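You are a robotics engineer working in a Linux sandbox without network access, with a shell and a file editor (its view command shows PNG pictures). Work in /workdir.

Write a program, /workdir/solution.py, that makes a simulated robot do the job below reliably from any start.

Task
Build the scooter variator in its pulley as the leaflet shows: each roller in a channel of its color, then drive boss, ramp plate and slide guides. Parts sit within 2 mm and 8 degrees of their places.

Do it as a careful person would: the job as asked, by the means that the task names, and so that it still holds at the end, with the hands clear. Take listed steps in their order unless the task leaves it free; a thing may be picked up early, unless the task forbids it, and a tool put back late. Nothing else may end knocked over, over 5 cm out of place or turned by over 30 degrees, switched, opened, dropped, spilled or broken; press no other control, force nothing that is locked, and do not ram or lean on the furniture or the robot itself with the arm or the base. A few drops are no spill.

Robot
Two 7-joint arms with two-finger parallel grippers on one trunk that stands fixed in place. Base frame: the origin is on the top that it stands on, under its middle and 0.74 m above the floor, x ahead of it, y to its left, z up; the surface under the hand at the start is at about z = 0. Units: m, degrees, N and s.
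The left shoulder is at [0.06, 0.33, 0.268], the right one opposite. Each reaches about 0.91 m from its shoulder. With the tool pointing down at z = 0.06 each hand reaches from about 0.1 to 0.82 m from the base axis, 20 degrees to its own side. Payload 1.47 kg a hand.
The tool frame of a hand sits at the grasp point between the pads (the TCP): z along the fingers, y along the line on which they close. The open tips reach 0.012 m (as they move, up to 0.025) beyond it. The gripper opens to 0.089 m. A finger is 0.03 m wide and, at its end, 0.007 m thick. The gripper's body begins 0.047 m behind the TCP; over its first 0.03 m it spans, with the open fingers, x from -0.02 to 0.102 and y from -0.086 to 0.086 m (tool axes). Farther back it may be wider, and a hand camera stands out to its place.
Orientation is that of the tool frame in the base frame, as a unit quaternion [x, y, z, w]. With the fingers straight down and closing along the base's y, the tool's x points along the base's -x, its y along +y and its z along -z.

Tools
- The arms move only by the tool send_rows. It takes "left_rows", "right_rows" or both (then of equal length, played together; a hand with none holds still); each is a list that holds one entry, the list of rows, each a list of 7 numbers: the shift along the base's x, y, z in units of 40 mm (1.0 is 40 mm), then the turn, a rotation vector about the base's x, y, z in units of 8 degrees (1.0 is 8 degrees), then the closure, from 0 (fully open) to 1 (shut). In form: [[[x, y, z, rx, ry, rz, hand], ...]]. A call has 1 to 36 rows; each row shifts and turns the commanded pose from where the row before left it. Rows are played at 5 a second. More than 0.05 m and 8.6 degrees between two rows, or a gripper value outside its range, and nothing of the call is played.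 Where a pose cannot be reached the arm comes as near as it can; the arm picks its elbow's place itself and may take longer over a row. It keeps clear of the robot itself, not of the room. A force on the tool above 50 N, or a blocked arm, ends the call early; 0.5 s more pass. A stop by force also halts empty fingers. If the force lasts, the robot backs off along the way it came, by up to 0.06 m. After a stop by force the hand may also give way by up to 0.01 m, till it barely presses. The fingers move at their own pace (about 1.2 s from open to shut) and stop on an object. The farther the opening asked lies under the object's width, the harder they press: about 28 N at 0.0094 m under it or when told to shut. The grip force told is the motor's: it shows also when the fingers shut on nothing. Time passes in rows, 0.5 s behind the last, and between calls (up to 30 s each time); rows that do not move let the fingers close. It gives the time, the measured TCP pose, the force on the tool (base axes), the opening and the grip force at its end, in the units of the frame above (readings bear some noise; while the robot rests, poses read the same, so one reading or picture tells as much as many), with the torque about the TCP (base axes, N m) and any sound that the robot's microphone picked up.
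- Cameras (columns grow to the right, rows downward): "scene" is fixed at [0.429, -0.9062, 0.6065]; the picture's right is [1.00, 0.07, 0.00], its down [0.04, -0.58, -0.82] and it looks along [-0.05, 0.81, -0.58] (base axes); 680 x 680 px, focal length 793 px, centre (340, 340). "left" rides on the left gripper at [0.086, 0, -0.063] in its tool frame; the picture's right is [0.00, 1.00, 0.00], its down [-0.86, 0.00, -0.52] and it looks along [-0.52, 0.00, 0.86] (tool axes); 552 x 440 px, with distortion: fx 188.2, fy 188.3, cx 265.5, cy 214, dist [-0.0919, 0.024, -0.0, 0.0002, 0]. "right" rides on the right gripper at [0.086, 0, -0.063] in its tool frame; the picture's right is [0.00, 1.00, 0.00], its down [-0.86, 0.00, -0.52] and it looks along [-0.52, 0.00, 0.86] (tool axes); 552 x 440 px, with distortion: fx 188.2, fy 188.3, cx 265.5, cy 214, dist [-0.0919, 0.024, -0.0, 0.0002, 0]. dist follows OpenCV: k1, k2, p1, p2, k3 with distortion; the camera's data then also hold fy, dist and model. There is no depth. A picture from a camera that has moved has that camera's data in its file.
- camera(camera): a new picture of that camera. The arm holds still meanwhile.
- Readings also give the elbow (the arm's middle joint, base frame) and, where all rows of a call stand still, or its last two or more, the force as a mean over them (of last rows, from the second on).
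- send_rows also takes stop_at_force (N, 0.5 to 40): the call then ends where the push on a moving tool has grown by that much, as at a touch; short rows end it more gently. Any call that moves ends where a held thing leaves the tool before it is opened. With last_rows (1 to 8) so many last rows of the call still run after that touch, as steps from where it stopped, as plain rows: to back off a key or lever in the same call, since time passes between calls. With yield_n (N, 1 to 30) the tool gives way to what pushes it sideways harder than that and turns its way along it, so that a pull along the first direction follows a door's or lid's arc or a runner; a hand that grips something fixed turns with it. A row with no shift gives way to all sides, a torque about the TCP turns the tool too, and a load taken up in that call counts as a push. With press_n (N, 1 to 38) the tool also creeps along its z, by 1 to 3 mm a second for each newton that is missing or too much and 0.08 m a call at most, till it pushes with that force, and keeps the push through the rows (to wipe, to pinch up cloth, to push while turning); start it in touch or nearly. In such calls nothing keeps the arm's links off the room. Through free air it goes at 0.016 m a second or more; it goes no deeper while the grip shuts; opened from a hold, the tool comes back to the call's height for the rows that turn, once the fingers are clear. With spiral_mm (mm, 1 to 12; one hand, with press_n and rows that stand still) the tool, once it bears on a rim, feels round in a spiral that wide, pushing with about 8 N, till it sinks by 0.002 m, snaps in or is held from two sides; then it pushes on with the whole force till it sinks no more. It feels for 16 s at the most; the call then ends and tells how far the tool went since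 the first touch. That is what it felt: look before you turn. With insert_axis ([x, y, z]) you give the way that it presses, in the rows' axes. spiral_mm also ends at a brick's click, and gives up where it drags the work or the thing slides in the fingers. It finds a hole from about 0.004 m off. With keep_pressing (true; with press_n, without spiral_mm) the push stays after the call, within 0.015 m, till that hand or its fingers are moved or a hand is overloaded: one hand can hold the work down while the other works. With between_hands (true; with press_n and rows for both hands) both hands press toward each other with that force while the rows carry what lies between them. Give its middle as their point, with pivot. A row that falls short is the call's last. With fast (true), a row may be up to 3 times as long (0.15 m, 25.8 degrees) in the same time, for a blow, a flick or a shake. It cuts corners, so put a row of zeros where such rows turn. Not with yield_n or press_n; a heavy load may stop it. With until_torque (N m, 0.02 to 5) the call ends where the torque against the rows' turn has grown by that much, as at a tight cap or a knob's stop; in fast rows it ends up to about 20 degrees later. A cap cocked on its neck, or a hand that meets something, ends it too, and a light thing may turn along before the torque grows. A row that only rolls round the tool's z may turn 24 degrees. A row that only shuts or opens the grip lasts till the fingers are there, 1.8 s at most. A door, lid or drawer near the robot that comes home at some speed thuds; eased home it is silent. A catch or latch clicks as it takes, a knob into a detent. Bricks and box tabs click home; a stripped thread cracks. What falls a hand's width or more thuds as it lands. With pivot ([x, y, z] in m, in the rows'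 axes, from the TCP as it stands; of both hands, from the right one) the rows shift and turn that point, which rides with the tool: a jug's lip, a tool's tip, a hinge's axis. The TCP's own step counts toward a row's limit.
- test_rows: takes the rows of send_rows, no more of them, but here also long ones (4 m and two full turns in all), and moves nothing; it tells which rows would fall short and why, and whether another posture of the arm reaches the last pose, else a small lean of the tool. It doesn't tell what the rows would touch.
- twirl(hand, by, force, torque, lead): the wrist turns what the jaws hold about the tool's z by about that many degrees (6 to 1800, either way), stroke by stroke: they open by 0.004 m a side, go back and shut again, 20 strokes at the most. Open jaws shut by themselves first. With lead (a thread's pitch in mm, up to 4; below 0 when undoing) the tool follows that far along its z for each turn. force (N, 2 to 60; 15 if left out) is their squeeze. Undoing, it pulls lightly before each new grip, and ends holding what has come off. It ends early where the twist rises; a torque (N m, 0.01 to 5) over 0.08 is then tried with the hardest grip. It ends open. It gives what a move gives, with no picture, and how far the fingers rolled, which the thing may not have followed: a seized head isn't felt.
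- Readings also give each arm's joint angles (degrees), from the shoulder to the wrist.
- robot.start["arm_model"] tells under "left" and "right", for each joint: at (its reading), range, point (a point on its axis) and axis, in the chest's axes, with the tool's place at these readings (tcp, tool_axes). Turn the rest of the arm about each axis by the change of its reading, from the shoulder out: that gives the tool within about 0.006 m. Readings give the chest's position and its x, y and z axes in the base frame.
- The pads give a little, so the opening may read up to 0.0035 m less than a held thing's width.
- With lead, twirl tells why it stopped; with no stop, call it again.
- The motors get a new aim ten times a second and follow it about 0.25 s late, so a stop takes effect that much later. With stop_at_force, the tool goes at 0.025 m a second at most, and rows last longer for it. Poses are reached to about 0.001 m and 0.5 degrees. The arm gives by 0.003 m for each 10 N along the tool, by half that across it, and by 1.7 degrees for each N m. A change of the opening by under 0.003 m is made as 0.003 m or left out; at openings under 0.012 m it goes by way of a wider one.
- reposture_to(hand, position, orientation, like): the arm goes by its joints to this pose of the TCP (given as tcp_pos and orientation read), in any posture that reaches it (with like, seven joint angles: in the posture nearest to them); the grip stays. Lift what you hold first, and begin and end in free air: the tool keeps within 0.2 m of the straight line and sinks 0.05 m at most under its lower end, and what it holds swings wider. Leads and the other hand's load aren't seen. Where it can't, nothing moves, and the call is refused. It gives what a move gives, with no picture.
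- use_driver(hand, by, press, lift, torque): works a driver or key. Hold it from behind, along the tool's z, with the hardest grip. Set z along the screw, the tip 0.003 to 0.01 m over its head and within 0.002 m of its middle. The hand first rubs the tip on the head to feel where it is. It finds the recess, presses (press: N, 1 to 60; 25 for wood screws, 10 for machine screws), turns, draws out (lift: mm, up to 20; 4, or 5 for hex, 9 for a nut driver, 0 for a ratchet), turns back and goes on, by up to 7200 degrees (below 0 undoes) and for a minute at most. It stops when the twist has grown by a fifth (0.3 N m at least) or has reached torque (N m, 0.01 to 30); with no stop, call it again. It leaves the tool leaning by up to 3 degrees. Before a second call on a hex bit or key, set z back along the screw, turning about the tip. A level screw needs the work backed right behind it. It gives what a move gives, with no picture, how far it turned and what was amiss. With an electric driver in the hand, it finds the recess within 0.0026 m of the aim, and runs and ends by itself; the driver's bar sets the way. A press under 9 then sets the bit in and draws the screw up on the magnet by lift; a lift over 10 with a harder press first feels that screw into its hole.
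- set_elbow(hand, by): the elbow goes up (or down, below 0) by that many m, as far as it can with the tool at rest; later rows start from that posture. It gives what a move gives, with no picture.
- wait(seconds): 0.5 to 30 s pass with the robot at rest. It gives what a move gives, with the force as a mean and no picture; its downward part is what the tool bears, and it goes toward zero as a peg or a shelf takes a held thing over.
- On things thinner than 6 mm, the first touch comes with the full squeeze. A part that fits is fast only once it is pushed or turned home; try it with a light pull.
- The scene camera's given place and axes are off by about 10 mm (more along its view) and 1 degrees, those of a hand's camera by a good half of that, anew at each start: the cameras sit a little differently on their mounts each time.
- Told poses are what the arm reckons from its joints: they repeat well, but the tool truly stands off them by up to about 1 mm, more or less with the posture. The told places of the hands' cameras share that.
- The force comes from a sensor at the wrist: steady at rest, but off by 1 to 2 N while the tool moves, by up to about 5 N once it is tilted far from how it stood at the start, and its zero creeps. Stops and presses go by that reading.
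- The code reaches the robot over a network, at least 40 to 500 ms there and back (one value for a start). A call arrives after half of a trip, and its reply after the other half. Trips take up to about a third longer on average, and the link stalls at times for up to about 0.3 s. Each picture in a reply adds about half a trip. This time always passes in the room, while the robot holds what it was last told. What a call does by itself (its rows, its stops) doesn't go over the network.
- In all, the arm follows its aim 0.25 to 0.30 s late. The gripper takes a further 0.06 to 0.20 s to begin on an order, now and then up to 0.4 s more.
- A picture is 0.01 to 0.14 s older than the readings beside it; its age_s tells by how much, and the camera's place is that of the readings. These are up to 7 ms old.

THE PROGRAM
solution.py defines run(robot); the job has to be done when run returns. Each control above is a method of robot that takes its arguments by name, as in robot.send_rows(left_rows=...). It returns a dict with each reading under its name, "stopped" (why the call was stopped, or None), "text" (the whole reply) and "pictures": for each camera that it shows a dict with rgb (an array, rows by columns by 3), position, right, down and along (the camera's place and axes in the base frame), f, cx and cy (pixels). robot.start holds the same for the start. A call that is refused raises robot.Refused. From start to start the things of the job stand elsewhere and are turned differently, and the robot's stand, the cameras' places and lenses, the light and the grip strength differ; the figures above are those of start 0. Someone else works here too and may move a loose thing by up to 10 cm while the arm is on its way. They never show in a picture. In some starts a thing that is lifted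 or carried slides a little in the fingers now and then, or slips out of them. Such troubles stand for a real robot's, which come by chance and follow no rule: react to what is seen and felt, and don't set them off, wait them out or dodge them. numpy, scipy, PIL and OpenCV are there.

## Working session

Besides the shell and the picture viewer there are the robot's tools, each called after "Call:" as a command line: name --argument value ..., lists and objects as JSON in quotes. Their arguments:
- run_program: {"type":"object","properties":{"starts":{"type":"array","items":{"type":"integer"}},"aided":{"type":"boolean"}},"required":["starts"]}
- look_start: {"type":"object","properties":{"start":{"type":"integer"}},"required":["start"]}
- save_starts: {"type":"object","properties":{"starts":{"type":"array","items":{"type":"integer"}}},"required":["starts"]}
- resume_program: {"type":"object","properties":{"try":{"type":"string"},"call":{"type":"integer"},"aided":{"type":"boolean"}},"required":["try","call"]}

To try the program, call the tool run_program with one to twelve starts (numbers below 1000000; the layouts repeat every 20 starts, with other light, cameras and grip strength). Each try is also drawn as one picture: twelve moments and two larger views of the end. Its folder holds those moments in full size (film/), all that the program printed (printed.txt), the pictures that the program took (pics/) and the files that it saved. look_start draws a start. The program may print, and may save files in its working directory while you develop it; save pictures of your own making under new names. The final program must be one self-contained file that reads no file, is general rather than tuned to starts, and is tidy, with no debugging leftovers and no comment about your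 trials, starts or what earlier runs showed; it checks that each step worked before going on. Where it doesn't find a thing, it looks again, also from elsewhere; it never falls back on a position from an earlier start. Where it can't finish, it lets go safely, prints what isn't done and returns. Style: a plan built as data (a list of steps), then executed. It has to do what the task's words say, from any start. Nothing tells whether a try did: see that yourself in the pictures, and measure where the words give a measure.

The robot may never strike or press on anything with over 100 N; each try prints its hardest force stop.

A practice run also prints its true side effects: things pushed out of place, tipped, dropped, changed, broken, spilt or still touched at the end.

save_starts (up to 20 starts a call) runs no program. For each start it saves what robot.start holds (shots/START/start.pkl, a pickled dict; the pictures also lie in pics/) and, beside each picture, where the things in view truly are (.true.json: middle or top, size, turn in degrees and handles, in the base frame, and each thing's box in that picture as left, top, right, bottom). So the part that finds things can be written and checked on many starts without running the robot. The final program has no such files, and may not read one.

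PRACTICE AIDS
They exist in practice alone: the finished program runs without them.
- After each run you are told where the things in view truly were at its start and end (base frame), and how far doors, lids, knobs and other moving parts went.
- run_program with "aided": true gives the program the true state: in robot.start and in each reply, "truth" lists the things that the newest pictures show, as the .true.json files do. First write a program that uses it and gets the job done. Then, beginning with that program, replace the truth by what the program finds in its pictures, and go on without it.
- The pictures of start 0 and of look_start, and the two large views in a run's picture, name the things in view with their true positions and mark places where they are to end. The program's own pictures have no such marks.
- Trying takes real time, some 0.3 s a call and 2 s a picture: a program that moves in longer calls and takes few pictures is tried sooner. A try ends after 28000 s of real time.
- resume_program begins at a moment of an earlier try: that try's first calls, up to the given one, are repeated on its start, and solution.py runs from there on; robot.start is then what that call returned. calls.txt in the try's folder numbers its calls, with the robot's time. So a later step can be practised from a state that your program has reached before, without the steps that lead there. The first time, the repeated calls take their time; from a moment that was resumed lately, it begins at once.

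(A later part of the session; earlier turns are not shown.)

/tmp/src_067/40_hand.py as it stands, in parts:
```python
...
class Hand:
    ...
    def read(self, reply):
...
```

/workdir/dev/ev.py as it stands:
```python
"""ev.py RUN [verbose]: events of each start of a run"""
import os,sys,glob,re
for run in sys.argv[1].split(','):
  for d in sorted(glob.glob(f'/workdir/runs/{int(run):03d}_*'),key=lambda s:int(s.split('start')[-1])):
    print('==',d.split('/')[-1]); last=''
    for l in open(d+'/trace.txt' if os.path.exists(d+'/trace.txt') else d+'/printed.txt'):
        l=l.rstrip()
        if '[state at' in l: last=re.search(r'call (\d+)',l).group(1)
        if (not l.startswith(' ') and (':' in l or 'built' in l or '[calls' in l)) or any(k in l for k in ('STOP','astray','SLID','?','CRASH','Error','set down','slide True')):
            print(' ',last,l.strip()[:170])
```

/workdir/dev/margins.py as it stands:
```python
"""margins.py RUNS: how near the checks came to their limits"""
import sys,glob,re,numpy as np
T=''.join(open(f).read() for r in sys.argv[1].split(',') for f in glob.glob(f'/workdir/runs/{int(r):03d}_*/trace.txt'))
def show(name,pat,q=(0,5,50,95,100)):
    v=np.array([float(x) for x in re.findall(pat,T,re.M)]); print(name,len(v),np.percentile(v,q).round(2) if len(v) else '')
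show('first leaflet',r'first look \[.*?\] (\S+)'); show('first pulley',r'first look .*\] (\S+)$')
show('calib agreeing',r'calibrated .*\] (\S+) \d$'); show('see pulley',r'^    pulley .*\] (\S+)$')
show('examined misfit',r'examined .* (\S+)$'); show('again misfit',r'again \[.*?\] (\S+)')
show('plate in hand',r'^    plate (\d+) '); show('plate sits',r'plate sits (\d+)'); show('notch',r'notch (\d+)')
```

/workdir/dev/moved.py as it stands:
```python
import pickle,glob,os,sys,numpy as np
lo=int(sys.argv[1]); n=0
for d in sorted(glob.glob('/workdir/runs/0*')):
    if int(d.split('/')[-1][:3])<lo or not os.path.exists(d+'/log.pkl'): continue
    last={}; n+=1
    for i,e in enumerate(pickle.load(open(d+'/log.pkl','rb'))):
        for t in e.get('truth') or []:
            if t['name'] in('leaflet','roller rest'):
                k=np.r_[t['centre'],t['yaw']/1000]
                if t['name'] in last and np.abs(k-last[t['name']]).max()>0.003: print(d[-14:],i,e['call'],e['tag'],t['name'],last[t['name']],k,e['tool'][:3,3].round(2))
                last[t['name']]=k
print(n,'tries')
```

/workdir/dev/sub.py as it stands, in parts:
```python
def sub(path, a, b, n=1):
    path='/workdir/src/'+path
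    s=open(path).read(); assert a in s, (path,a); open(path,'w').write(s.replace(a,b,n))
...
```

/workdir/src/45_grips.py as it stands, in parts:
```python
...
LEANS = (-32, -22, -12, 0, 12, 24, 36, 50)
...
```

```bash
cd /workdir; sed -n 470,760p src/60_shop.py
```

```text
        ease = np.minimum(self.ease(hand, poses), self.gaps(raised(poses, 0.016), balls, self.posts()) / 0.015)
        crosswise = abs(np.sin(np.radians(bearing(axes @ load.where[:3, 0]) - bearing(poses[:, :3] - taker.shoulder))))
        merit = ease + crosswise - cost[index.astype(int)] - tilt_of(load.kind, axes[:, 2] @ load.where[:3, 2]) / 10 \
            - 200 * (part_low - hand_low).clip(0) - abs(lean) / 100 - abs(hand.roll(poses) - hand.roll(hand.pose)) / 400
        poses = [poses[i] for i in np.argsort(-merit) if ease[i] > 0]
        pose = poses[self.travel(hand, [[hand.aloft(pose), pose] for pose in poses[:60]])]
        hand.move(raised(pose, 0.022))
        hand.feel_to(raised(pose, -0.008), 4)
        print("    set down", pose.round(3), ((hand.pose - pose)[:3] * 1000).round(1))  # dbg
        self.parts.append(Part(load.kind, carry(hand.tool, load.points).mean(0), 0.0))
        self.let_go(hand, 0.012)

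    def let_go(self, hand, spare):
        hand.load = None
        hand.set_opening(hand.opening + spare)
        hand.move(hand.aloft(hand.pose), step=0.012)
        hand.set_opening(FULL_OPENING)

    # ------------------------------------------------------------ seating

    def lower(self, hand, step, turned, height, aside=0.0):
        """Feels the load down from that height above its seat; returns whether it got there."""
        seat, pose = SEATS[step.kind.shape], self.endings(hand, step, hand.load, hand.pose)[0][turned]
        pose[:3] += aside * tool_axes(pose)[:, 1]
        if hand.pose[2] > pose[2] + height:
            hand.home_in(raised(pose, height))
        else:
            hand.move(raised(pose, height), step=0.01, rest=2)
        for _ in range(3):
            if not hand.feel_to(pose, seat.force) or hand.pose[2] - pose[2] < seat.leeway:
                break
            print("    stopped", round((hand.pose[2] - pose[2]) * 1000, 1), hand.force)  # dbg
        print("    down", ((hand.pose - pose) * [1000, 1000, 1000, 1, 1]).round(1), hand.force)  # dbg
        return hand.pose[2] - pose[2] < seat.leeway

    def seat_straight(self, hand, step, turned):
        """Lowers a roller or the boss; where it meets an edge, again a little to either side."""
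        for aside in (0, MM, -MM):
            self.see_pulley(hand.look(), False)
            if self.lower(hand, step, turned, SEATS[step.kind.shape].entry, aside):
                return True
        return False

    def seat_plate(self, hand, step, turned):
        """Lowers the plate, and does so again till its notches are seen to be round the fins."""
        down = False
        for leeway in (0, 0.7, 0.7, 1.4, 1.4):
            view, held = hand.look(), hand.tool @ hand.load.where
            self.see_pulley(view, True)
            plate, agreeing = fit_plate(view, held)
            plate = held if agreeing < 20 else frame(plate[:3, :3], held[:3, 3]) if down else plate
            twist = wrap(bearing(plate[:3, 0]) - self.pulley[2] - FINS[0], 120)
            print("    plate", agreeing, round(twist, 2), ((plate - held)[:3, 3] * 1000).round(1), (plate[2, 3] * 1000).round(1))  # dbg
            if down and abs(twist) < leeway:
                return True
            hand.load.where = np.linalg.inv(hand.tool) @ plate
            down = self.lower(hand, step, turned, 0.005 if down else SEATS["plate"].entry)
        return False

    def seat_guide(self, hand, step, _):
        """Slips the guide over its fin, shifts it to the plate's notch, and slides it home."""
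        view = hand.look()
        self.see_pulley(view, True)
        plate, agreeing = fit_plate(view, self.seats(Step(PLATE))[0])
        aside = np.clip(notch_offsets(self.pulley, plate)[step.angle][1], -MM, MM) * (agreeing >= 15)
        print("    notch", agreeing, round(aside * 1000, 2))  # dbg
        seat, place = SEATS["guide"], self.seats(step)[0]

        def at(outward, sideways, height):
            return hand.load.pose_for(place @ frame(origin=(outward, sideways, height)))

        def offset():
            return carry(np.linalg.inv(place) @ hand.tool, hand.load.where[:3, 3])

        hand.home_in(at(-1.5 * MM, 0, seat.entry))
        for inward, sideways in ((0.4 * MM, aside), (MM, 1.5 * aside), (0.4 * MM, aside - MM), (0.4 * MM, aside + MM)):
            blocked = hand.feel_to(at(-1.5 * MM, sideways / 2, 8 * MM), seat.force) and offset()[2] > 10 * MM
            print("      on fin", blocked, (offset() * 1000).round(1), (hand.force @ place[:3, :3]).round(1))  # dbg
            if not blocked:
                hand.feel_to(at(3 * MM, sideways, 7.5 * MM), 2.5)
                outward = offset()[0] - inward
                print("      against", (offset() * 1000).round(1), (hand.force @ place[:3, :3]).round(1))  # dbg
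                blocked = hand.feel_to(at(outward, sideways, 3.5 * MM), seat.force)
                print("      foot in", blocked, (offset() * 1000).round(1), (hand.force @ place[:3, :3]).round(1))  # dbg
                if not blocked:
                    hand.feel_to(at(outward - 0.5 * MM, 0, 0), seat.force)
                    print("      home", (offset() * 1000).round(1), (hand.force @ place[:3, :3]).round(1))  # dbg
                    if offset()[2] < seat.leeway:
                        return True
            print("      slide True, again")  # dbg
            hand.move(raised(hand.pose, seat.entry - offset()[2]), at(-1.5 * MM, 0, seat.entry), step=0.004, rest=2)
        return False

    def seat(self, hand, step):
        poses, merit = self.endings(hand, step, hand.load, hand.pose)
        order = [i for i in np.argsort(-merit) if np.isfinite(merit[i])]
        gate = None if step.kind in (BOSS, PLATE) else (self.pulley[:2], 0.11)
        try:
            turned = order[self.travel(hand, [[hand.aloft(poses[i]), poses[i]] for i in order], gate)]
        except NoWay:
            self.misses[step, hand] += 1
            raise
        method = {PLATE: self.seat_plate, GUIDE: self.seat_guide}.get(step.kind, self.seat_straight)
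        if not method(hand, step, turned):
            raise Failed(f"the {step.kind.name} does not go in")
        self.done.add(step)
        self.let_go(hand, 0.0032 if step.kind.shape == "roller" else 0.008)

    # ------------------------------------------------------------ the steps

    def clear_away(self, step, part):
        """Takes a part that lies astray on the pulley back to the mat, or moves it to where that can be done."""
        self.touched = True
        hand = max(self.hands, key=lambda hand: self.roominess(hand, part.position[None] + 0.03 * UP)[0]
                   + (hand is self.hand) - 0.6 * part.refused.count((hand.side, False)) - hand.setbacks)
        part.refused.append((hand.side, False))
        self.take_over(hand)
        if part.where is None:
            self.examine(hand, part)
        radius = norm(part.position[:2] - self.pulley[:2])
        wedged = radius < 0.034 and 20 < tilt_of(part.kind, part.where[2, 2]) < 70
        if part.kind.shape == "roller" and (wedged or (radius < 0.038 and len(part.refused) % 3 == 0)):
            return self.shove(hand, part)
        self.pick(hand, step, part, False, None)
        self.set_down(hand, step)

    def attempt(self, step):
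        """One try at a step: a part is taken, and either seated or set down for a better grasp."""
        if not any(hand.calibrated for hand in self.hands):
            self.take_over(min(self.hands, key=lambda hand: hand.setbacks + norm(hand.shoulder[:2] - self.pulley[:2])))
        strays = [part for part in self.parts if part.astray and part.kind is step.kind]
        if strays:
            return self.clear_away(step, min(strays, key=lambda part: len(part.refused)))
        choice = self.choose(step, self.promising(step.kind))
        if not choice:
            self.touched = True
            self.search(step.kind)
            for part in sorted(self.promising(step.kind), key=lambda part: part.doubt)[:1]:
                self.room.open_up(part.position, part.kind.radius)
            choice = self.choose(step, [part for part in self.parts if part.kind is step.kind])
        if not choice:
            raise Failed(f"no {step.kind.name} is in reach")
        part, hand, direct = choice
        part.refused.append((hand.side, direct))
        self.take_over(hand)
        from_above = self.examine(hand, part)
        part.refused.pop()
        choice = self.choose(step, [part])
        if not choice:
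            part.refused.append((hand.side, direct))
            raise Failed(f"the {step.kind.name} cannot be grasped")
        if choice[1] is hand:
            part.refused.append((hand.side, choice[2]))
            self.pick(hand, step, part, choice[2], from_above)
            self.touched |= choice[2]
            self.seat(hand, step) if choice[2] else self.set_down(hand, step)

    def free_hand(self, step):
        """Empties the working hand, lifts it clear, and looks what has become of its part."""
        hand, place = self.hand, self.hand.pose[:3]
        with suppress(Failed):
            hand.move(hand.aloft(hand.pose), step=0.01)
            if hand.load:
                self.set_down(hand, step)
        self.withdraw()
        hand.set_opening(FULL_OPENING)
        with suppress(NoWay):
            self.note(self.look_at(hand, place, [0.03], height=0.16))

    def settle(self, step):
        """Follows every try, so that the next starts with an empty hand and the work checked."""
        if self.hand and self.hand.closure > 0:
            self.touched = True
            self.free_hand(step)
        for hand in [self.hand, self.hand, self.other(self.hand)] * self.touched:
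            with suppress(Failed):
                self.take_over(hand)
                self.review(step)
                self.touched = False
                return
        if self.touched:
            raise Failed("the work cannot be checked")

    def withdraw(self):
        """Leaves what the hand still holds right below it, and lifts the hand clear."""
        hand = self.hand
        if hand.load:
            hand.load = None
            hand.feel_to(hand.pose * [1, 1, 0, 1, 1], 4)
            self.let_go(hand, 0.012)
        hand.move(hand.aloft(hand.pose, CLEAR_Z), step=0.01)


def execute(shop, plan):
    """Works through the plan, in its order but for parts that are alike, till all is seen to be done."""
    tries = Counter()
    while waiting := [step for step in plan if step not in shop.done]:
        step = min((step for step in waiting if step.kind is waiting[0].kind), key=lambda step: tries[step] // 3)
        if tries[step] >= TRIES_PER_STEP:
            raise Failed(f"the {step} has failed {tries[step]} times")
        tries[step] += 1
        print(step)  # dbg
        try:
            shop.attempt(step)
        except Failed as trouble:
            print(f"{step}: {trouble}")
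        shop.settle(step)


def run(robot):
    shop = Workshop(robot)
    try:
        shop.look_round()
        execute(shop, PLAN)
    except (Failed, robot.Refused) as trouble:
        print("Giving up:", trouble)
    if shop.hand:
        shop.withdraw()
    missing = [str(step) for step in PLAN if step not in shop.done]
    print("Not done: " + ", ".join(missing) if missing else "The variator is built.")
```

```bash
cd /workdir; diff -r /tmp/src_067 src | head -220
```

```text
diff -r /tmp/src_067/32_parts.py src/32_parts.py
149,150c149,152
< def identify(views, kind, centre):
<     """The frame in which the part's shape fits the views best; the first looks down on it."""
---
> def identify(views, kind, centre, perched):
>     """The frame in which the part's shape fits the views best; the first looks down on it.
> 
>     It is tried at the height of the centre and, unless it is perched on something, on the mat."""
157c159,160
<         for z, heading in lattice([resting] + [centre[2]] * int(centre[2] > resting + 0.004), headings):
---
>         heights = [resting] if centre[2] < resting + 0.004 else [centre[2]] if perched else [resting, centre[2]]
>         for z, heading in lattice(heights, headings):
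diff -r /tmp/src_067/45_grips.py src/45_grips.py
39c39
< LEANS = (-22, -12, 0, 12, 24, 36, 50)
---
> LEANS = (-32, -22, -12, 0, 12, 24, 36, 50)
101c101
<         choices = LEANS[:-1], span(0.008, 0.004), [0, -0.002, -0.004]
---
>         choices = LEANS[1:-1], span(0.008, 0.004), [0, -0.002, -0.004]
123c123
<     ups = tool_axes(lattice([0], [0], [0], [0], np.linspace(LEANS[0], LEANS[-1], 19)))[:, 2].T
---
>     ups = tool_axes(lattice([0], [0], [0], [0], np.linspace(LEANS[1], LEANS[-1], 19)))[:, 2].T
diff -r /tmp/src_067/60_shop.py src/60_shop.py
143,144c143,146
<             known = [other for other in self.parts if other.kind is part.kind
<                      and norm((other.position - part.position)[:2]) < part.kind.radius + 0.012]
---
>             known = sorted((other for other in self.parts if other.kind is part.kind
>                             and norm((other.position - part.position)[:2]) < part.kind.radius + 0.012),
>                            key=lambda other: other.doubt)
>             self.parts = [other for other in self.parts if other not in known[1:] or other.where is not None]
246c248
<         for aheads in ((0.08, 0.055, 0.03), (0.0, -0.02, -0.05)):
---
>         for aheads in ((0.08, 0.055, 0.03, -0.07), (0.0, -0.02, -0.05, -0.11)):
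258c260
<         fit = identify(views, kind, centre if miss < 0.004 else points[0])
---
>         fit = identify(views, kind, centre if miss < 0.004 else points[0], part.astray and kind is not PLATE)
345c347
<     def grasps(self, hand, step, part, direct):
---
>     def grasps(self, hand, step, part, direct, leeway=0.0):
348c350,351
<         Direct ones lead straight to the seat; the others set it down better first."""
---
>         Direct ones lead straight to the seat; the others set it down better first, and as a last resort
>         may use up the margin that is kept round things."""
367c370
<             poses, hold, ease, gaps = poses[gaps > 0], hold[gaps > 0], ease[gaps > 0], gaps[gaps > 0]
---
>             poses, hold, ease, gaps = (values[gaps > -leeway] for values in (poses, hold, ease, gaps))
372c375
<                 merit -= 3 + awkwardness(kind, pinch, where, poses)
---
>                 merit -= 3 + awkwardness(kind, pinch, where, poses) + 2 * (poses[:, 4] == LEANS[0])
376a380,381
>         if not (found or direct or leeway):
>             return self.grasps(hand, step, part, direct, 0.003)
384,385c389,391
<             if grasps:
<                 merit = grasps[0][0] + 0.7 * (hand is self.hand) - 2 * part.doubt
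---
>             if grasps or (part.where is None and not direct):       # a closer look may yet show a grasp
>                 merit = grasps[0][0] if grasps else self.roominess(hand, part.position[None] + 0.1 * UP)[0] - 20
>                 merit += 0.7 * (hand is self.hand) - 2 * part.doubt
405c411
<         if from_above is not None:
---
>         if from_above is not None and len(part.tried) != 3:     # one try goes without: something may block the view
598a605
>             self.touched = True
604d610
<             self.touched = True
618c624
<             self.touched = choice[2]
---
>             self.touched |= choice[2]
```

```bash
cd /workdir; cp -r src /tmp/src_072; python3 - <<'E'
exec(open('/workdir/dev/sub.py').read())
sub('45_grips.py','LEANS = (-32, -22, -12, 0, 12, 24, 36, 50)','LEANS = (-22, -12, 0, 12, 24, 36, 50)')
sub('45_grips.py','LEANS[1:-1]','LEANS[:-1]')
sub('45_grips.py','np.linspace(LEANS[1], LEANS[-1], 19)','np.linspace(LEANS[0], LEANS[-1], 19)')
sub('60_shop.py',' + 2 * (poses[:, 4] == LEANS[0])','')
sub('60_shop.py','((0.08, 0.055, 0.03, -0.07), (0.0, -0.02, -0.05, -0.11))','((0.08, 0.055, 0.03), (0.0, -0.02, -0.05))')
E
grep -n "LEANS" src/*.py; dev/build.sh; cat dev/debug.py | head -80
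```

```text
src/45_grips.py:39:LEANS = (-22, -12, 0, 12, 24, 36, 50)
src/45_grips.py:99:        choices = LEANS, span(0.01, 0.005), np.arange(-0.009, 0.003, 0.001) if astray else span(0.005, 0.0025)
src/45_grips.py:101:        choices = LEANS[:-1], span(0.008, 0.004), [0, -0.002, -0.004]
src/45_grips.py:123:    ups = tool_axes(lattice([0], [0], [0], [0], np.linspace(LEANS[0], LEANS[-1], 19)))[:, 2].T
2151 solution.py
# ======== development hooks ========
import pickle, traceback, inspect, base64, time as _time
np.set_printoptions(suppress=True, linewidth=200)
_LOG, _SHOP, _STATES, _CALLS, _LAST = [], [], {}, [0], {}
import builtins as _b
_TRACE = open('trace.txt', 'w')
def print(*a):
    _b.print(*a, file=_TRACE, flush=True)
    t = ' '.join(map(str, a))
    if t.startswith(('The variator', 'Not done', 'CRASH')): _b.print(t[-400:])
class _Robot:
    def __init__(s, r): s._r = r; s.start = r.start; s.Refused = r.Refused
    def __getattr__(s, n):
        f = getattr(s._r, n)
        def g(**k):
            _CALLS[0] += 1; d = f(**k); _LAST['reply'] = d
            if d.get('stopped') and 'as much as was asked' not in d['stopped']: print('    [call %d STOP] %s' % (_CALLS[0], d['stopped'][:200]))
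            if 'sound' in d['text'].lower() or 'click' in d['text'].lower(): print('    [sound]', [l for l in d['text'].split('\n') if 'sound' in l.lower() or 'click' in l.lower()])
            return d
        return g
_read = Hand.read
_ELB = []
def _logged_read(self, reply):
    try: _read(self, reply)
    finally:
        e = np.array(reply[self.side + '_elbow']); m = self.elbow(self.pose)
        _ELB.append((_CALLS[0], self.side, self.pose.copy(), e, m, np.array(reply[self.side + '_joint angles'])))
Hand.read = _logged_read
_look = Hand.look
def _logged_look(self):
    v = _look(self); reply = _LAST['reply']
    tags = [f.function for f in inspect.stack()[1:3]]
    _LOG.append(dict(tag=tags[tags[0] == 'look_at'], side=self.side, pic=v.picture, tool=self.tool, w=self.opening, mount=self.mount.copy(),
                     load=None if self.load is None else (self.load.kind.name, self.load.where.copy()), truth=reply.get('truth'),
                     pulley=None if _SHOP[0].pulley is None else _SHOP[0].pulley.copy(), call=_CALLS[0], done=len(_SHOP[0].done)))
    note = ''
    T = reply.get('truth')
    if T and self.load is not None:
        pts = corners(self.load.kind.solids); mid = carry(self.tool @ self.load.where, (pts.min(0) + pts.max(0)) / 2)
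        c = [t for t in T if t['name'] == self.load.kind.name]
        if c:
            t = min(c, key=lambda t: norm(t['centre'] - mid)); e = (t['centre'] - mid) @ self.tool[:3, :3] * 1000
            note += ' held %s tilt %s%s' % (e.round(1), t.get('tilt'), ' SLID' if norm(e) > 2.2 else '')
    if T and _LOG[-1]['tag'] in ('review',):
        P = [t for t in T if t['name'] == 'variator pulley']
        for t in T:
            if P and t['name'] in ('slide guide', 'ramp plate') and t['centre'][2] > 0.04:
                d = np.subtract(t['centre'], P[0]['centre'])
                note += ' %s r%.1f z%.0f tilt%d yaw%d;' % (t['name'][-5:], norm(d[:2]) * 1e3, t['centre'][2] * 1e3, t['tilt'], wrap(t['yaw'] - P[0]['yaw'] - 30 * (t['name'] == 'slide guide'), 120))
    print('    [pic %d %s]' % (len(_LOG) - 1, _LOG[-1]['tag']) + note)
    return v
Hand.look = _logged_look
_init = Workshop.__init__
def _shop_init(self, robot):
    _SHOP.append(self); _init(self, robot)
Workshop.__init__ = _shop_init
def _reaches(self, poses):
    rows = self.rows(np.array(poses))
    t = self.robot.test_rows(**{f"{self.side}_rows": [rows]})["text"]
    ok = "every row is in reach" in t.lower()
    if not ok: print('    [unreach]', self.side, np.round(poses[-1], 3), len(rows), t[:200])
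    return ok
Hand.reaches = _reaches
_attempt = Workshop.attempt
def _saving_attempt(s, step):
    if s.hand is not None:
        _STATES[_CALLS[0]] = dict(pulley=s.pulley.copy(), done=[PLAN.index(d) for d in s.done], room=dict(s.room.__dict__), bare=np.packbits(s.bare),
            parts=[(KINDS.index(p.kind), p.position, p.doubt, p.where, p.astray) for p in s.parts], hand=s.hands.index(s.hand),
            hands=[(h.mount, h.calibrated, h.closure) for h in s.hands])
    print('    [state at call %d, cpu %.0f]' % (_CALLS[0], _time.process_time()))
    return _attempt(s, step)
Workshop.attempt = _saving_attempt
def _restore(s, blob):
    d = pickle.loads(base64.b64decode(blob))
    s.pulley = d['pulley']; s.done = {PLAN[i] for i in d['done']}; s.room = Room(np.zeros(3)); s.room.__dict__.update(d['room'])
    s.bare = np.unpackbits(d['bare'])[:s.bare.size].reshape(s.bare.shape) > 0
    s.parts = [Part(KINDS[k], *rest) for k, *rest in d['parts']]; s.hand = s.hands[d['hand']]
    for h, (m, c, cl) in zip(s.hands, d['hands']): h.mount, h.calibrated, h.closure = m, c, cl
_run = run
def run(robot):
```

Call:
run_program --starts '[160,161,162,163,164,165,166,167,168,169,170,171]' --aided true

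```text
start 160: the program ran to its end; ended at 835 s after 491 calls; force stops 0; side effects: none; picture: runs/073_start160/film.png
truly, at the start (base frame, m): red roller middle [0.218, 0.021, 0.02], turned -48.0 degrees; yellow roller middle [0.253, -0.018, 0.02], turned -48.0 degrees; red roller middle [0.288, -0.056, 0.02], turned -48.0 degrees; yellow roller middle [0.258, 0.057, 0.02], turned -48.0 degrees; red roller middle [0.293, 0.019, 0.02], turned -48.0 degrees; yellow roller middle [0.328, -0.02, 0.02], turned -48.0 degrees; drive boss middle [0.48, -0.143, 0.025], turned 144.0 degrees; ramp plate middle [0.562, -0.293, 0.01], turned -159.0 degrees; slide guide middle [0.22, -0.14, 0.008], turned 153.0 degrees; slide guide middle [0.261, -0.301, 0.008], turned 139.0 degrees; slide guide middle [0.463, -0.434, 0.008], turned -175.0 degrees; leaflet middle [0.622, -0.009, 0.133], turned -44.0 degrees; roller rest middle [0.273, 0.0, 0.007], turned -48.0 degrees; variator pulley middle [0.357, -0.209, 0.035], turned -45.0 degrees
truly, at the end (base frame, m): drive boss middle [0.357, -0.208, 0.041], turned 131.0 degrees; ramp plate middle [0.357, -0.209, 0.055], turned -164.0 degrees; slide guide middle [0.344, -0.165, 0.056], turned 106.0 degrees; slide guide middle [0.401, -0.219, 0.056], turned -13.0 degrees; slide guide middle [0.325, -0.242, 0.056], turned -134.0 degrees; variator pulley middle [0.357, -0.209, 0.035], turned -44.0 degrees; roller rest middle [0.273, 0.0, 0.007], turned -48.0 degrees; leaflet middle [0.622, -0.009, 0.133], turned -44.0 degrees
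The variator is built.

start 161: the program ran to its end; ended at 1199 s after 675 calls; force stops 0; side effects: none; picture: runs/073_start161/film.png
truly, at the start (base frame, m): red roller middle [0.284, 0.388, 0.02], turned -81.0 degrees; yellow roller middle [0.293, 0.336, 0.02], turned -81.0 degrees; red roller middle [0.301, 0.285, 0.02], turned -81.0 degrees; yellow roller middle [0.337, 0.396, 0.02], turned -81.0 degrees; red roller middle [0.346, 0.345, 0.02], turned -81.0 degrees; yellow roller middle [0.354, 0.294, 0.02], turned -81.0 degrees; drive boss middle [0.194, 0.342, 0.025], turned 83.0 degrees; ramp plate middle [0.201, -0.089, 0.01], turned -13.0 degrees; slide guide middle [0.332, -0.052, 0.008], turned -63.0 degrees; slide guide middle [0.109, 0.11, 0.008], turned -12.0 degrees; slide guide middle [0.311, -0.246, 0.008], turned 101.0 degrees; leaflet middle [0.578, 0.161, 0.133], turned -101.0 degrees; variator pulley middle [0.255, 0.15, 0.035], turned -90.0 degrees; roller rest middle [0.319, 0.34, 0.007], turned -81.0 degrees
truly, at the end (base frame, m): red roller middle [0.255, 0.121, 0.036], turned -89.0 degrees; yellow roller middle [0.23, 0.135, 0.036], turned -149.0 degrees; red roller middle [0.28, 0.165, 0.036], turned -149.0 degrees; yellow roller middle [0.28, 0.136, 0.036], turned 151.0 degrees; red roller middle [0.23, 0.164, 0.036], turned -29.0 degrees; yellow roller middle [0.254, 0.179, 0.036], turned -89.0 degrees; drive boss middle [0.255, 0.15, 0.041], turned 52.0 degrees; ramp plate middle [0.255, 0.15, 0.055], turned 31.0 degrees; slide guide middle [0.277, 0.191, 0.056], turned 61.0 degrees; slide guide middle [0.278, 0.111, 0.056], turned -59.0 degrees; slide guide middle [0.208, 0.149, 0.056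], turned -178.0 degrees; variator pulley middle [0.255, 0.15, 0.035], turned -89.0 degrees; roller rest middle [0.319, 0.34, 0.007], turned -81.0 degrees; leaflet middle [0.578, 0.161, 0.133], turned -101.0 degrees
The variator is built.

start 162: the program ran to its end; ended at 693 s after 474 calls; force stops 0; side effects: none; picture: runs/073_start162/film.png
truly, at the start (base frame, m): red roller middle [0.21, 0.414, 0.02], turned -79.0 degrees; yellow roller middle [0.22, 0.363, 0.02], turned -79.0 degrees; red roller middle [0.23, 0.312, 0.02], turned -79.0 degrees; yellow roller middle [0.263, 0.424, 0.02], turned -79.0 degrees; red roller middle [0.273, 0.373, 0.02], turned -79.0 degrees; yellow roller middle [0.283, 0.322, 0.02], turned -79.0 degrees; drive boss middle [0.23, -0.156, 0.025], turned 84.0 degrees; ramp plate middle [0.312, -0.039, 0.01], turned 153.0 degrees; slide guide middle [0.179, 0.133, 0.008], turned 66.0 degrees; slide guide middle [0.199, 0.043, 0.008], turned -18.0 degrees; slide guide middle [0.278, -0.251, 0.008], turned 161.0 degrees; variator pulley middle [0.305, 0.15, 0.035], turned -90.0 degrees; leaflet middle [0.596, 0.228, 0.133], turned -75.0 degrees
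truly, at the end (base frame, m): drive boss middle [0.306, 0.15, 0.041], turned 107.0 degrees; ramp plate middle [0.306, 0.149, 0.055], turned 146.0 degrees; slide guide middle [0.259, 0.153, 0.056], turned 176.0 degrees; slide guide middle [0.331, 0.187, 0.056], turned 56.0 degrees; slide guide middle [0.326, 0.108, 0.056], turned -64.0 degrees; variator pulley middle [0.306, 0.149, 0.035], turned -94.0 degrees; leaflet middle [0.596, 0.228, 0.133], turned -75.0 degrees; roller rest middle [0.247, 0.367, 0.007], turned -79.0 degrees
The variator is built.

start 163: the program ran to its end; ended at 803 s after 552 calls; force stops 0; side effects: none; picture: runs/073_start163/film.png
truly, at the start (base frame, m): red roller middle [0.301, 0.407, 0.02], turned -124.0 degrees; yellow roller middle [0.272, 0.364, 0.02], turned -124.0 degrees; red roller middle [0.242, 0.321, 0.02], turned -124.0 degrees; yellow roller middle [0.346, 0.376, 0.02], turned -124.0 degrees; red roller middle [0.316, 0.333, 0.02], turned -124.0 degrees; yellow roller middle [0.287, 0.29, 0.02], turned -124.0 degrees; drive boss middle [0.137, 0.172, 0.025], turned -111.0 degrees; ramp plate middle [0.293, -0.032, 0.01], turned 76.0 degrees; slide guide middle [0.198, -0.203, 0.008], turned 44.0 degrees; slide guide middle [0.273, -0.13, 0.008], turned -86.0 degrees; slide guide middle [0.149, 0.089, 0.008], turned 92.0 degrees; leaflet middle [0.561, 0.18, 0.133], turned -108.0 degrees; roller rest middle [0.294, 0.348, 0.007], turned -124.0 degrees; variator pulley middle [0.255, 0.15, 0.035], turned -90.0 degrees
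truly, at the end (base frame, m): drive boss middle [0.255, 0.149, 0.041], turned -136.0 degrees; ramp plate middle [0.255, 0.15, 0.055], turned 30.0 degrees; slide guide middle [0.278, 0.109, 0.056], turned -61.0 degrees; slide guide middle [0.209, 0.15, 0.056], turned -180.0 degrees; slide guide middle [0.278, 0.189, 0.056], turned 59.0 degrees; variator pulley middle [0.255, 0.149, 0.035], turned -91.0 degrees; roller rest middle [0.294, 0.348, 0.007], turned -124.0 degrees; leaflet middle [0.561, 0.18, 0.133], turned -108.0 degrees
The variator is built.

start 164: the program ran to its end; ended at 780 s after 514 calls; force stops 0; side effects: none; picture: runs/073_start164/film.png
truly, at the start (base frame, m): red roller middle [0.196, 0.397, 0.02], turned -73.0 degrees; yellow roller middle [0.211, 0.348, 0.02], turned -73.0 degrees; red roller middle [0.227, 0.298, 0.02], turned -73.0 degrees; yellow roller middle [0.247, 0.413, 0.02], turned -73.0 degrees; red roller middle [0.263, 0.364, 0.02], turned -73.0 degrees; yellow roller middle [0.278, 0.314, 0.02], turned -73.0 degrees; drive boss middle [0.215, -0.177, 0.025], turned 13.0 degrees; ramp plate middle [0.128, -0.044, 0.01], turned 108.0 degrees; slide guide middle [0.422, 0.237, 0.008], turned -110.0 degrees; slide guide middle [0.152, 0.111, 0.008], turned -99.0 degrees; slide guide middle [0.233, -0.003, 0.008], turned 24.0 degrees; leaflet middle [0.584, 0.168, 0.133], turned -97.0 degrees; variator pulley middle [0.255, 0.15, 0.035], turned -90.0 degrees
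truly, at the end (base frame, m): drive boss middle [0.255, 0.151, 0.041], turned 43.0 degrees; ramp plate middle [0.255, 0.15, 0.055], turned 149.0 degrees; slide guide middle [0.277, 0.11, 0.056], turned -61.0 degrees; slide guide middle [0.209, 0.151, 0.056], turned 179.0 degrees; slide guide middle [0.278, 0.19, 0.056], turned 59.0 degrees; variator pulley middle [0.255, 0.15, 0.035], turned -91.0 degrees; roller rest middle [0.237, 0.355, 0.007], turned -73.0 degrees; leaflet middle [0.584, 0.168, 0.133], turned -97.0 degrees
The variator is built.

start 165: the program ran to its end; ended at 677 s after 439 calls; force stops 0; side effects: none; picture: runs/073_start165/film.png
truly, at the start (base frame, m): red roller middle [0.141, -0.056, 0.02], turned -41.0 degrees; yellow roller middle [0.18, -0.091, 0.02], turned -41.0 degrees; red roller middle [0.219, -0.125, 0.02], turned -41.0 degrees; yellow roller middle [0.177, -0.016, 0.02], turned -41.0 degrees; red roller middle [0.216, -0.05, 0.02], turned -41.0 degrees; yellow roller middle [0.254, -0.085, 0.02], turned -41.0 degrees; drive boss middle [0.275, -0.273, 0.025], turned 54.0 degrees; ramp plate middle [0.416, -0.412, 0.01], turned 43.0 degrees; slide guide middle [0.496, -0.246, 0.008], turned -96.0 degrees; slide guide middle [0.247, -0.173, 0.008], turned -42.0 degrees; slide guide middle [0.473, -0.198, 0.008], turned -79.0 degrees; leaflet middle [0.539, -0.024, 0.133], turned -38.0 degrees; variator pulley middle [0.357, -0.209, 0.035], turned -45.0 degrees; roller rest middle [0.198, -0.071, 0.007], turned -41.0 degrees
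truly, at the end (base frame, m): yellow roller middle [0.337, -0.188, 0.036], turned -44.0 degrees; red roller middle [0.33, -0.216, 0.036], turned -164.0 degrees; yellow roller middle [0.385, -0.2, 0.036], turned 16.0 degrees; drive boss middle [0.357, -0.208, 0.041], turned 68.0 degrees; ramp plate middle [0.357, -0.208, 0.055], turned 76.0 degrees; slide guide middle [0.402, -0.219, 0.056], turned -15.0 degrees; slide guide middle [0.325, -0.241, 0.056], turned -134.0 degrees; slide guide middle [0.345, -0.164, 0.056], turned 106.0 degrees; variator pulley middle [0.358, -0.208, 0.035], turned -44.0 degrees; leaflet middle [0.539, -0.024, 0.133], turned -38.0 degrees; roller rest middle [0.198, -0.071, 0.007], turned -41.0 degrees
The variator is built.

start 166: the program ran to its end; ended at 843 s after 574 calls; force stops 0; side effects: none; picture: runs/073_start166/film.png
truly, at the start (base frame, m): red roller middle [0.225, 0.348, 0.02], turned -87.0 degrees; yellow roller middle [0.227, 0.296, 0.02], turned -87.0 degrees; red roller middle [0.23, 0.244, 0.02], turned -87.0 degrees; yellow roller middle [0.279, 0.35, 0.02], turned -87.0 degrees; red roller middle [0.281, 0.299, 0.02], turned -87.0 degrees; yellow roller middle [0.284, 0.247, 0.02], turned -87.0 degrees; drive boss middle [0.091, 0.163, 0.025], turned 152.0 degrees; ramp plate middle [0.27, -0.165, 0.01], turned 91.0 degrees; slide guide middle [0.316, -0.046, 0.008], turned 146.0 degrees; slide guide middle [0.342, 0.102, 0.008], turned -87.0 degrees; slide guide middle [0.098, 0.028, 0.008], turned -52.0 degrees; leaflet middle [0.528, 0.024, 0.133], turned -81.0 degrees; roller rest middle [0.254, 0.297, 0.007], turned -87.0 degrees; variator pulley middle [0.205, 0.1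, 0.035], turned -90.0 degrees
truly, at the end (base frame, m): drive boss middle [0.206, 0.1, 0.041], turned -147.0 degrees; ramp plate middle [0.206, 0.1, 0.055], turned 151.0 degrees; slide guide middle [0.228, 0.14, 0.056], turned 61.0 degrees; slide guide middle [0.16, 0.099, 0.056], turned -179.0 degrees; slide guide middle [0.229, 0.061, 0.056], turned -59.0 degrees; variator pulley middle [0.206, 0.1, 0.035], turned -89.0 degrees; roller rest middle [0.254, 0.297, 0.007], turned -87.0 degrees; leaflet middle [0.528, 0.024, 0.133], turned -81.0 degrees
The variator is built.

start 167: the program ran to its end; ended at 725 s after 463 calls; force stops 0; side effects: none; picture: runs/073_start167/film.png
truly, at the start (base frame, m): red roller middle [0.46, 0.454, 0.02], turned -103.0 degrees; yellow roller middle [0.448, 0.403, 0.02], turned -103.0 degrees; red roller middle [0.436, 0.353, 0.02], turned -103.0 degrees; yellow roller middle [0.512, 0.441, 0.02], turned -103.0 degrees; red roller middle [0.5, 0.391, 0.02], turned -103.0 degrees; yellow roller middle [0.488, 0.34, 0.02], turned -103.0 degrees; drive boss middle [0.115, -0.122, 0.025], turned -38.0 degrees; ramp plate middle [0.29, 0.049, 0.01], turned 109.0 degrees; slide guide middle [0.169, -0.053, 0.008], turned 8.0 degrees; slide guide middle [0.165, 0.142, 0.008], turned 131.0 degrees; slide guide middle [0.164, 0.19, 0.008], turned -104.0 degrees; roller rest middle [0.474, 0.396, 0.007], turned -103.0 degrees; leaflet middle [0.491, -0.054, 0.133], turned -133.0 degrees; variator pulley middle [0.357, 0.209, 0.035], turned -135.0 degrees
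truly, at the end (base frame, m): drive boss middle [0.357, 0.21, 0.041], turned 10.0 degrees; ramp plate middle [0.357, 0.21, 0.055], turned 107.0 degrees; slide guide middle [0.323, 0.241, 0.056], turned 138.0 degrees; slide guide middle [0.347, 0.164, 0.056], turned -102.0 degrees; slide guide middle [0.401, 0.223, 0.056], turned 16.0 degrees; variator pulley middle [0.357, 0.209, 0.035], turned -132.0 degrees; roller rest middle [0.474, 0.396, 0.007], turned -103.0 degrees; leaflet middle [0.491, -0.054, 0.133], turned -133.0 degrees
The variator is built.

start 168: the program ran to its end; ended at 860 s after 498 calls; force stops 0; side effects: none; picture: runs/073_start168/film.png
truly, at the start (base frame, m): red roller middle [0.432, 0.569, 0.02], turned -114.0 degrees; yellow roller middle [0.411, 0.521, 0.02], turned -114.0 degrees; red roller middle [0.39, 0.474, 0.02], turned -114.0 degrees; yellow roller middle [0.481, 0.547, 0.02], turned -114.0 degrees; red roller middle [0.461, 0.5, 0.02], turned -114.0 degrees; yellow roller middle [0.44, 0.452, 0.02], turned -114.0 degrees; drive boss middle [0.121, -0.037, 0.025], turned 113.0 degrees; ramp plate middle [0.212, 0.133, 0.01], turned -27.0 degrees; slide guide middle [0.11, 0.064, 0.008], turned 84.0 degrees; slide guide middle [0.171, 0.388, 0.008], turned 73.0 degrees; slide guide middle [0.392, 0.13, 0.008], turned -49.0 degrees; roller rest middle [0.436, 0.51, 0.007], turned -114.0 degrees; leaflet middle [0.509, 0.013, 0.133], turned -135.0 degrees; variator pulley middle [0.357, 0.279, 0.035], turned -135.0 degrees
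truly, at the end (base frame, m): drive boss middle [0.357, 0.279, 0.041], turned -171.0 degrees; ramp plate middle [0.357, 0.279, 0.055], turned -13.0 degrees; slide guide middle [0.347, 0.234, 0.056], turned -103.0 degrees; slide guide middle [0.401, 0.292, 0.056], turned 18.0 degrees; slide guide middle [0.323, 0.31, 0.056], turned 137.0 degrees; variator pulley middle [0.357, 0.279, 0.035], turned -133.0 degrees; roller rest middle [0.436, 0.51, 0.007], turned -114.0 degrees; leaflet middle [0.509, 0.013, 0.133], turned -135.0 degrees; belt cleaner can middle [0.255, -0.396, 0.095], turned -121.0 degrees
The variator is built.

start 169: the program ran to its end; ended at 887 s after 497 calls; force stops 0; side effects: none; picture: runs/073_start169/film.png
truly, at the start (base frame, m): red roller middle [0.429, 0.445, 0.02], turned -126.0 degrees; yellow roller middle [0.398, 0.403, 0.02], turned -126.0 degrees; red roller middle [0.368, 0.361, 0.02], turned -126.0 degrees; yellow roller middle [0.472, 0.413, 0.02], turned -126.0 degrees; red roller middle [0.442, 0.371, 0.02], turned -126.0 degrees; yellow roller middle [0.411, 0.329, 0.02], turned -126.0 degrees; drive boss middle [0.56, 0.19, 0.025], turned -136.0 degrees; ramp plate middle [0.202, 0.057, 0.01], turned 17.0 degrees; slide guide middle [0.474, 0.138, 0.008], turned 32.0 degrees; slide guide middle [0.065, 0.119, 0.008], turned 97.0 degrees; slide guide middle [0.321, -0.002, 0.008], turned -58.0 degrees; variator pulley middle [0.357, 0.209, 0.035], turned -135.0 degrees; leaflet middle [0.636, 0.021, 0.133], turned -146.0 degrees; roller rest middle [0.42, 0.386, 0.007], turned -126.0 degrees
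truly, at the end (base frame, m): drive boss middle [0.357, 0.208, 0.041], turned -150.0 degrees; ramp plate middle [0.357, 0.208, 0.055], turned 106.0 degrees; slide guide middle [0.346, 0.163, 0.056], turned -104.0 degrees; slide guide middle [0.401, 0.221, 0.056], turned 15.0 degrees; slide guide middle [0.324, 0.24, 0.056], turned 136.0 degrees; variator pulley middle [0.357, 0.208, 0.035], turned -134.0 degrees; roller rest middle [0.42, 0.386, 0.007], turned -126.0 degrees; leaflet middle [0.636, 0.021, 0.133], turned -146.0 degrees
The variator is built.

start 170: the program ran to its end; ended at 681 s after 478 calls; force stops 0; side effects: none; picture: runs/073_start170/film.png
truly, at the start (base frame, m): red roller middle [0.316, 0.417, 0.02], turned -106.0 degrees; yellow roller middle [0.302, 0.367, 0.02], turned -106.0 degrees; red roller middle [0.287, 0.317, 0.02], turned -106.0 degrees; yellow roller middle [0.368, 0.402, 0.02], turned -106.0 degrees; red roller middle [0.354, 0.352, 0.02], turned -106.0 degrees; yellow roller middle [0.339, 0.302, 0.02], turned -106.0 degrees; drive boss middle [0.421, 0.181, 0.025], turned 178.0 degrees; ramp plate middle [0.385, -0.177, 0.01], turned 11.0 degrees; slide guide middle [0.398, 0.046, 0.008], turned -16.0 degrees; slide guide middle [0.162, -0.129, 0.008], turned -151.0 degrees; slide guide middle [0.313, 0.028, 0.008], turned -66.0 degrees; variator pulley middle [0.305, 0.15, 0.035], turned -90.0 degrees; leaflet middle [0.617, 0.094, 0.133], turned -89.0 degrees; roller rest middle [0.328, 0.359, 0.007], turned -106.0 degrees
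truly, at the end (base frame, m): drive boss middle [0.305, 0.15, 0.041], turned 174.0 degrees; ramp plate middle [0.305, 0.15, 0.055], turned 24.0 degrees; slide guide middle [0.332, 0.187, 0.056], turned 55.0 degrees; slide guide middle [0.324, 0.108, 0.056], turned -64.0 degrees; slide guide middle [0.26, 0.154, 0.056], turned 175.0 degrees; variator pulley middle [0.305, 0.149, 0.035], turned -95.0 degrees; roller rest middle [0.328, 0.359, 0.007], turned -106.0 degrees; leaflet middle [0.617, 0.094, 0.133], turned -89.0 degrees
The variator is built.

start 171: the program ran to its end; ended at 743 s after 490 calls; force stops 0; side effects: none; picture: runs/073_start171/film.png
truly, at the start (base frame, m): red roller middle [0.252, 0.398, 0.02], turned -63.0 degrees; yellow roller middle [0.276, 0.352, 0.02], turned -63.0 degrees; red roller middle [0.299, 0.305, 0.02], turned -63.0 degrees; yellow roller middle [0.3, 0.423, 0.02], turned -63.0 degrees; red roller middle [0.324, 0.376, 0.02], turned -63.0 degrees; yellow roller middle [0.347, 0.33, 0.02], turned -63.0 degrees; drive boss middle [0.099, -0.034, 0.025], turned -3.0 degrees; ramp plate middle [0.307, -0.106, 0.01], turned -23.0 degrees; slide guide middle [0.169, 0.038, 0.008], turned 47.0 degrees; slide guide middle [0.191, -0.176, 0.008], turned 177.0 degrees; slide guide middle [0.343, 0.112, 0.008], turned -127.0 degrees; leaflet middle [0.505, 0.05, 0.133], turned -88.0 degrees; roller rest middle [0.3, 0.363, 0.007], turned -63.0 degrees; variator pulley middle [0.205, 0.15, 0.035], turned -90.0 degrees
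truly, at the end (base frame, m): drive boss middle [0.205, 0.151, 0.041], turned 22.0 degrees; ramp plate middle [0.205, 0.15, 0.055], turned 26.0 degrees; slide guide middle [0.23, 0.188, 0.056], turned 56.0 degrees; slide guide middle [0.159, 0.154, 0.056], turned 175.0 degrees; slide guide middle [0.225, 0.109, 0.056], turned -65.0 degrees; variator pulley middle [0.204, 0.15, 0.035], turned -94.0 degrees; leaflet middle [0.505, 0.05, 0.133], turned -88.0 degrees; roller rest middle [0.3, 0.363, 0.007], turned -63.0 degrees
The variator is built.
```

```bash
cd /workdir; python3 dev/ev.py 073 2>&1 | cut -c1-220 | head -120
```

```text
== 073_start160
  126 [call 146 STOP] stopped in row 11 (right hand): the held thing left the tool; the commanded pose is now the measured one
  126 yellow roller at 60 degrees: the yellow roller slipped out of the fingers
  405 The variator is built.
  405 [calls 491]
== 073_start161
  4 red roller at 0 degrees: the pulley's marks are not seen clearly
  174 [call 213 STOP] stopped in row 29 (right hand): the held thing left the tool; the commanded pose is now the measured one
  174 red roller at 240 degrees: the red roller slipped out of the fingers
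  223 set down [  0.31   -0.028   0.027 300.     54.   ] [0.2 0.6 0.1]
  361 yellow roller at 300 degrees: the right hand finds no way
  423 set down [  0.394   0.193   0.053 120.    -24.   ] [ 0.8 -0.3 -0.4]
  623 The variator is built.
  623 [calls 675]
== 073_start162
  410 slide True, again
  410 slide True, again
  410 The variator is built.
  410 [calls 474]
== 073_start163
  240 set down [  0.36    0.255   0.054 270.     12.   ] [0.2 1.  0.3]
  332 [call 350 STOP] stopped in row 5 (right hand): the held thing left the tool; the commanded pose is now the measured one
  332 ramp plate: the ramp plate slipped out of the fingers
  481 The variator is built.
  481 [calls 552]
== 073_start164
  448 The variator is built.
  448 [calls 514]
== 073_start165
  288 slide True, again
  384 The variator is built.
  384 [calls 439]
== 073_start166
  213 yellow roller at 300 degrees: the yellow roller is not where it was seen
  251 set down [  0.184  -0.078   0.053 120.    -24.   ] [ 0.6 -1.5 -0.2]
  312 ramp plate: the ramp plate has moved
  462 set down [  0.182  -0.041   0.031 150.    -12.   ] [ 0.6  0.5 -0.1]
  519 The variator is built.
  519 [calls 574]
== 073_start167
  380 set down [  0.178   0.11    0.033  30.    -24.   ] [ 0.6 -0.6 -0. ]
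  409 The variator is built.
  409 [calls 463]
== 073_start168
  416 set down [  0.267   0.476   0.033 300.    -24.   ] [-0.3 -0.1 -0.2]
  444 The variator is built.
  444 [calls 498]
== 073_start169
  433 The variator is built.
  433 [calls 497]
== 073_start170
  136 roller? [0.76 0.8  0.  ]
  168 roller? [0.32 0.8  0.  ]
  232 roller? [0.65 0.69 0.  ]
  263 [pic 47 seat_plate] held [-2.5  0.   0. ] tilt 1 SLID
  342 [call 361 STOP] stopped in row 6 (left hand): the held thing left the tool; the commanded pose is now the measured one
  342 slide guide at 150 degrees: the slide guide slipped out of the fingers
  423 The variator is built.
  423 [calls 478]
== 073_start171
  238 boss? 0.107142866 0.63888896
  406 The variator is built.
  406 [calls 490]
```

```bash
cd /workdir; python3 dev/moved.py 073 2>&1 | cut -c1-200 | head -40; python3 dev/margins.py 073 2>&1 | cut -c1-200 | head -40
```

```text
12 tries
first leaflet 12 [2.21 2.3  2.62 2.89 2.9 ]
first pulley 12 [2.99 3.08 3.58 3.88 4.  ]
calib agreeing 21 [ 20.   50.   93.6 110.6 111.4]
see pulley 282 [ 22.  27.  60. 132. 139.]
examined misfit 151 [0.01 0.02 0.07 0.17 0.23]
again misfit 144 [0.   0.01 0.05 0.14 0.97]
plate in hand 25 [39.  40.2 53.  59.6 64. ]
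plate sits 12 [74.   75.1  78.   81.45 82.  ]
notch 36 [23.   25.   28.   69.75 72.  ]
```

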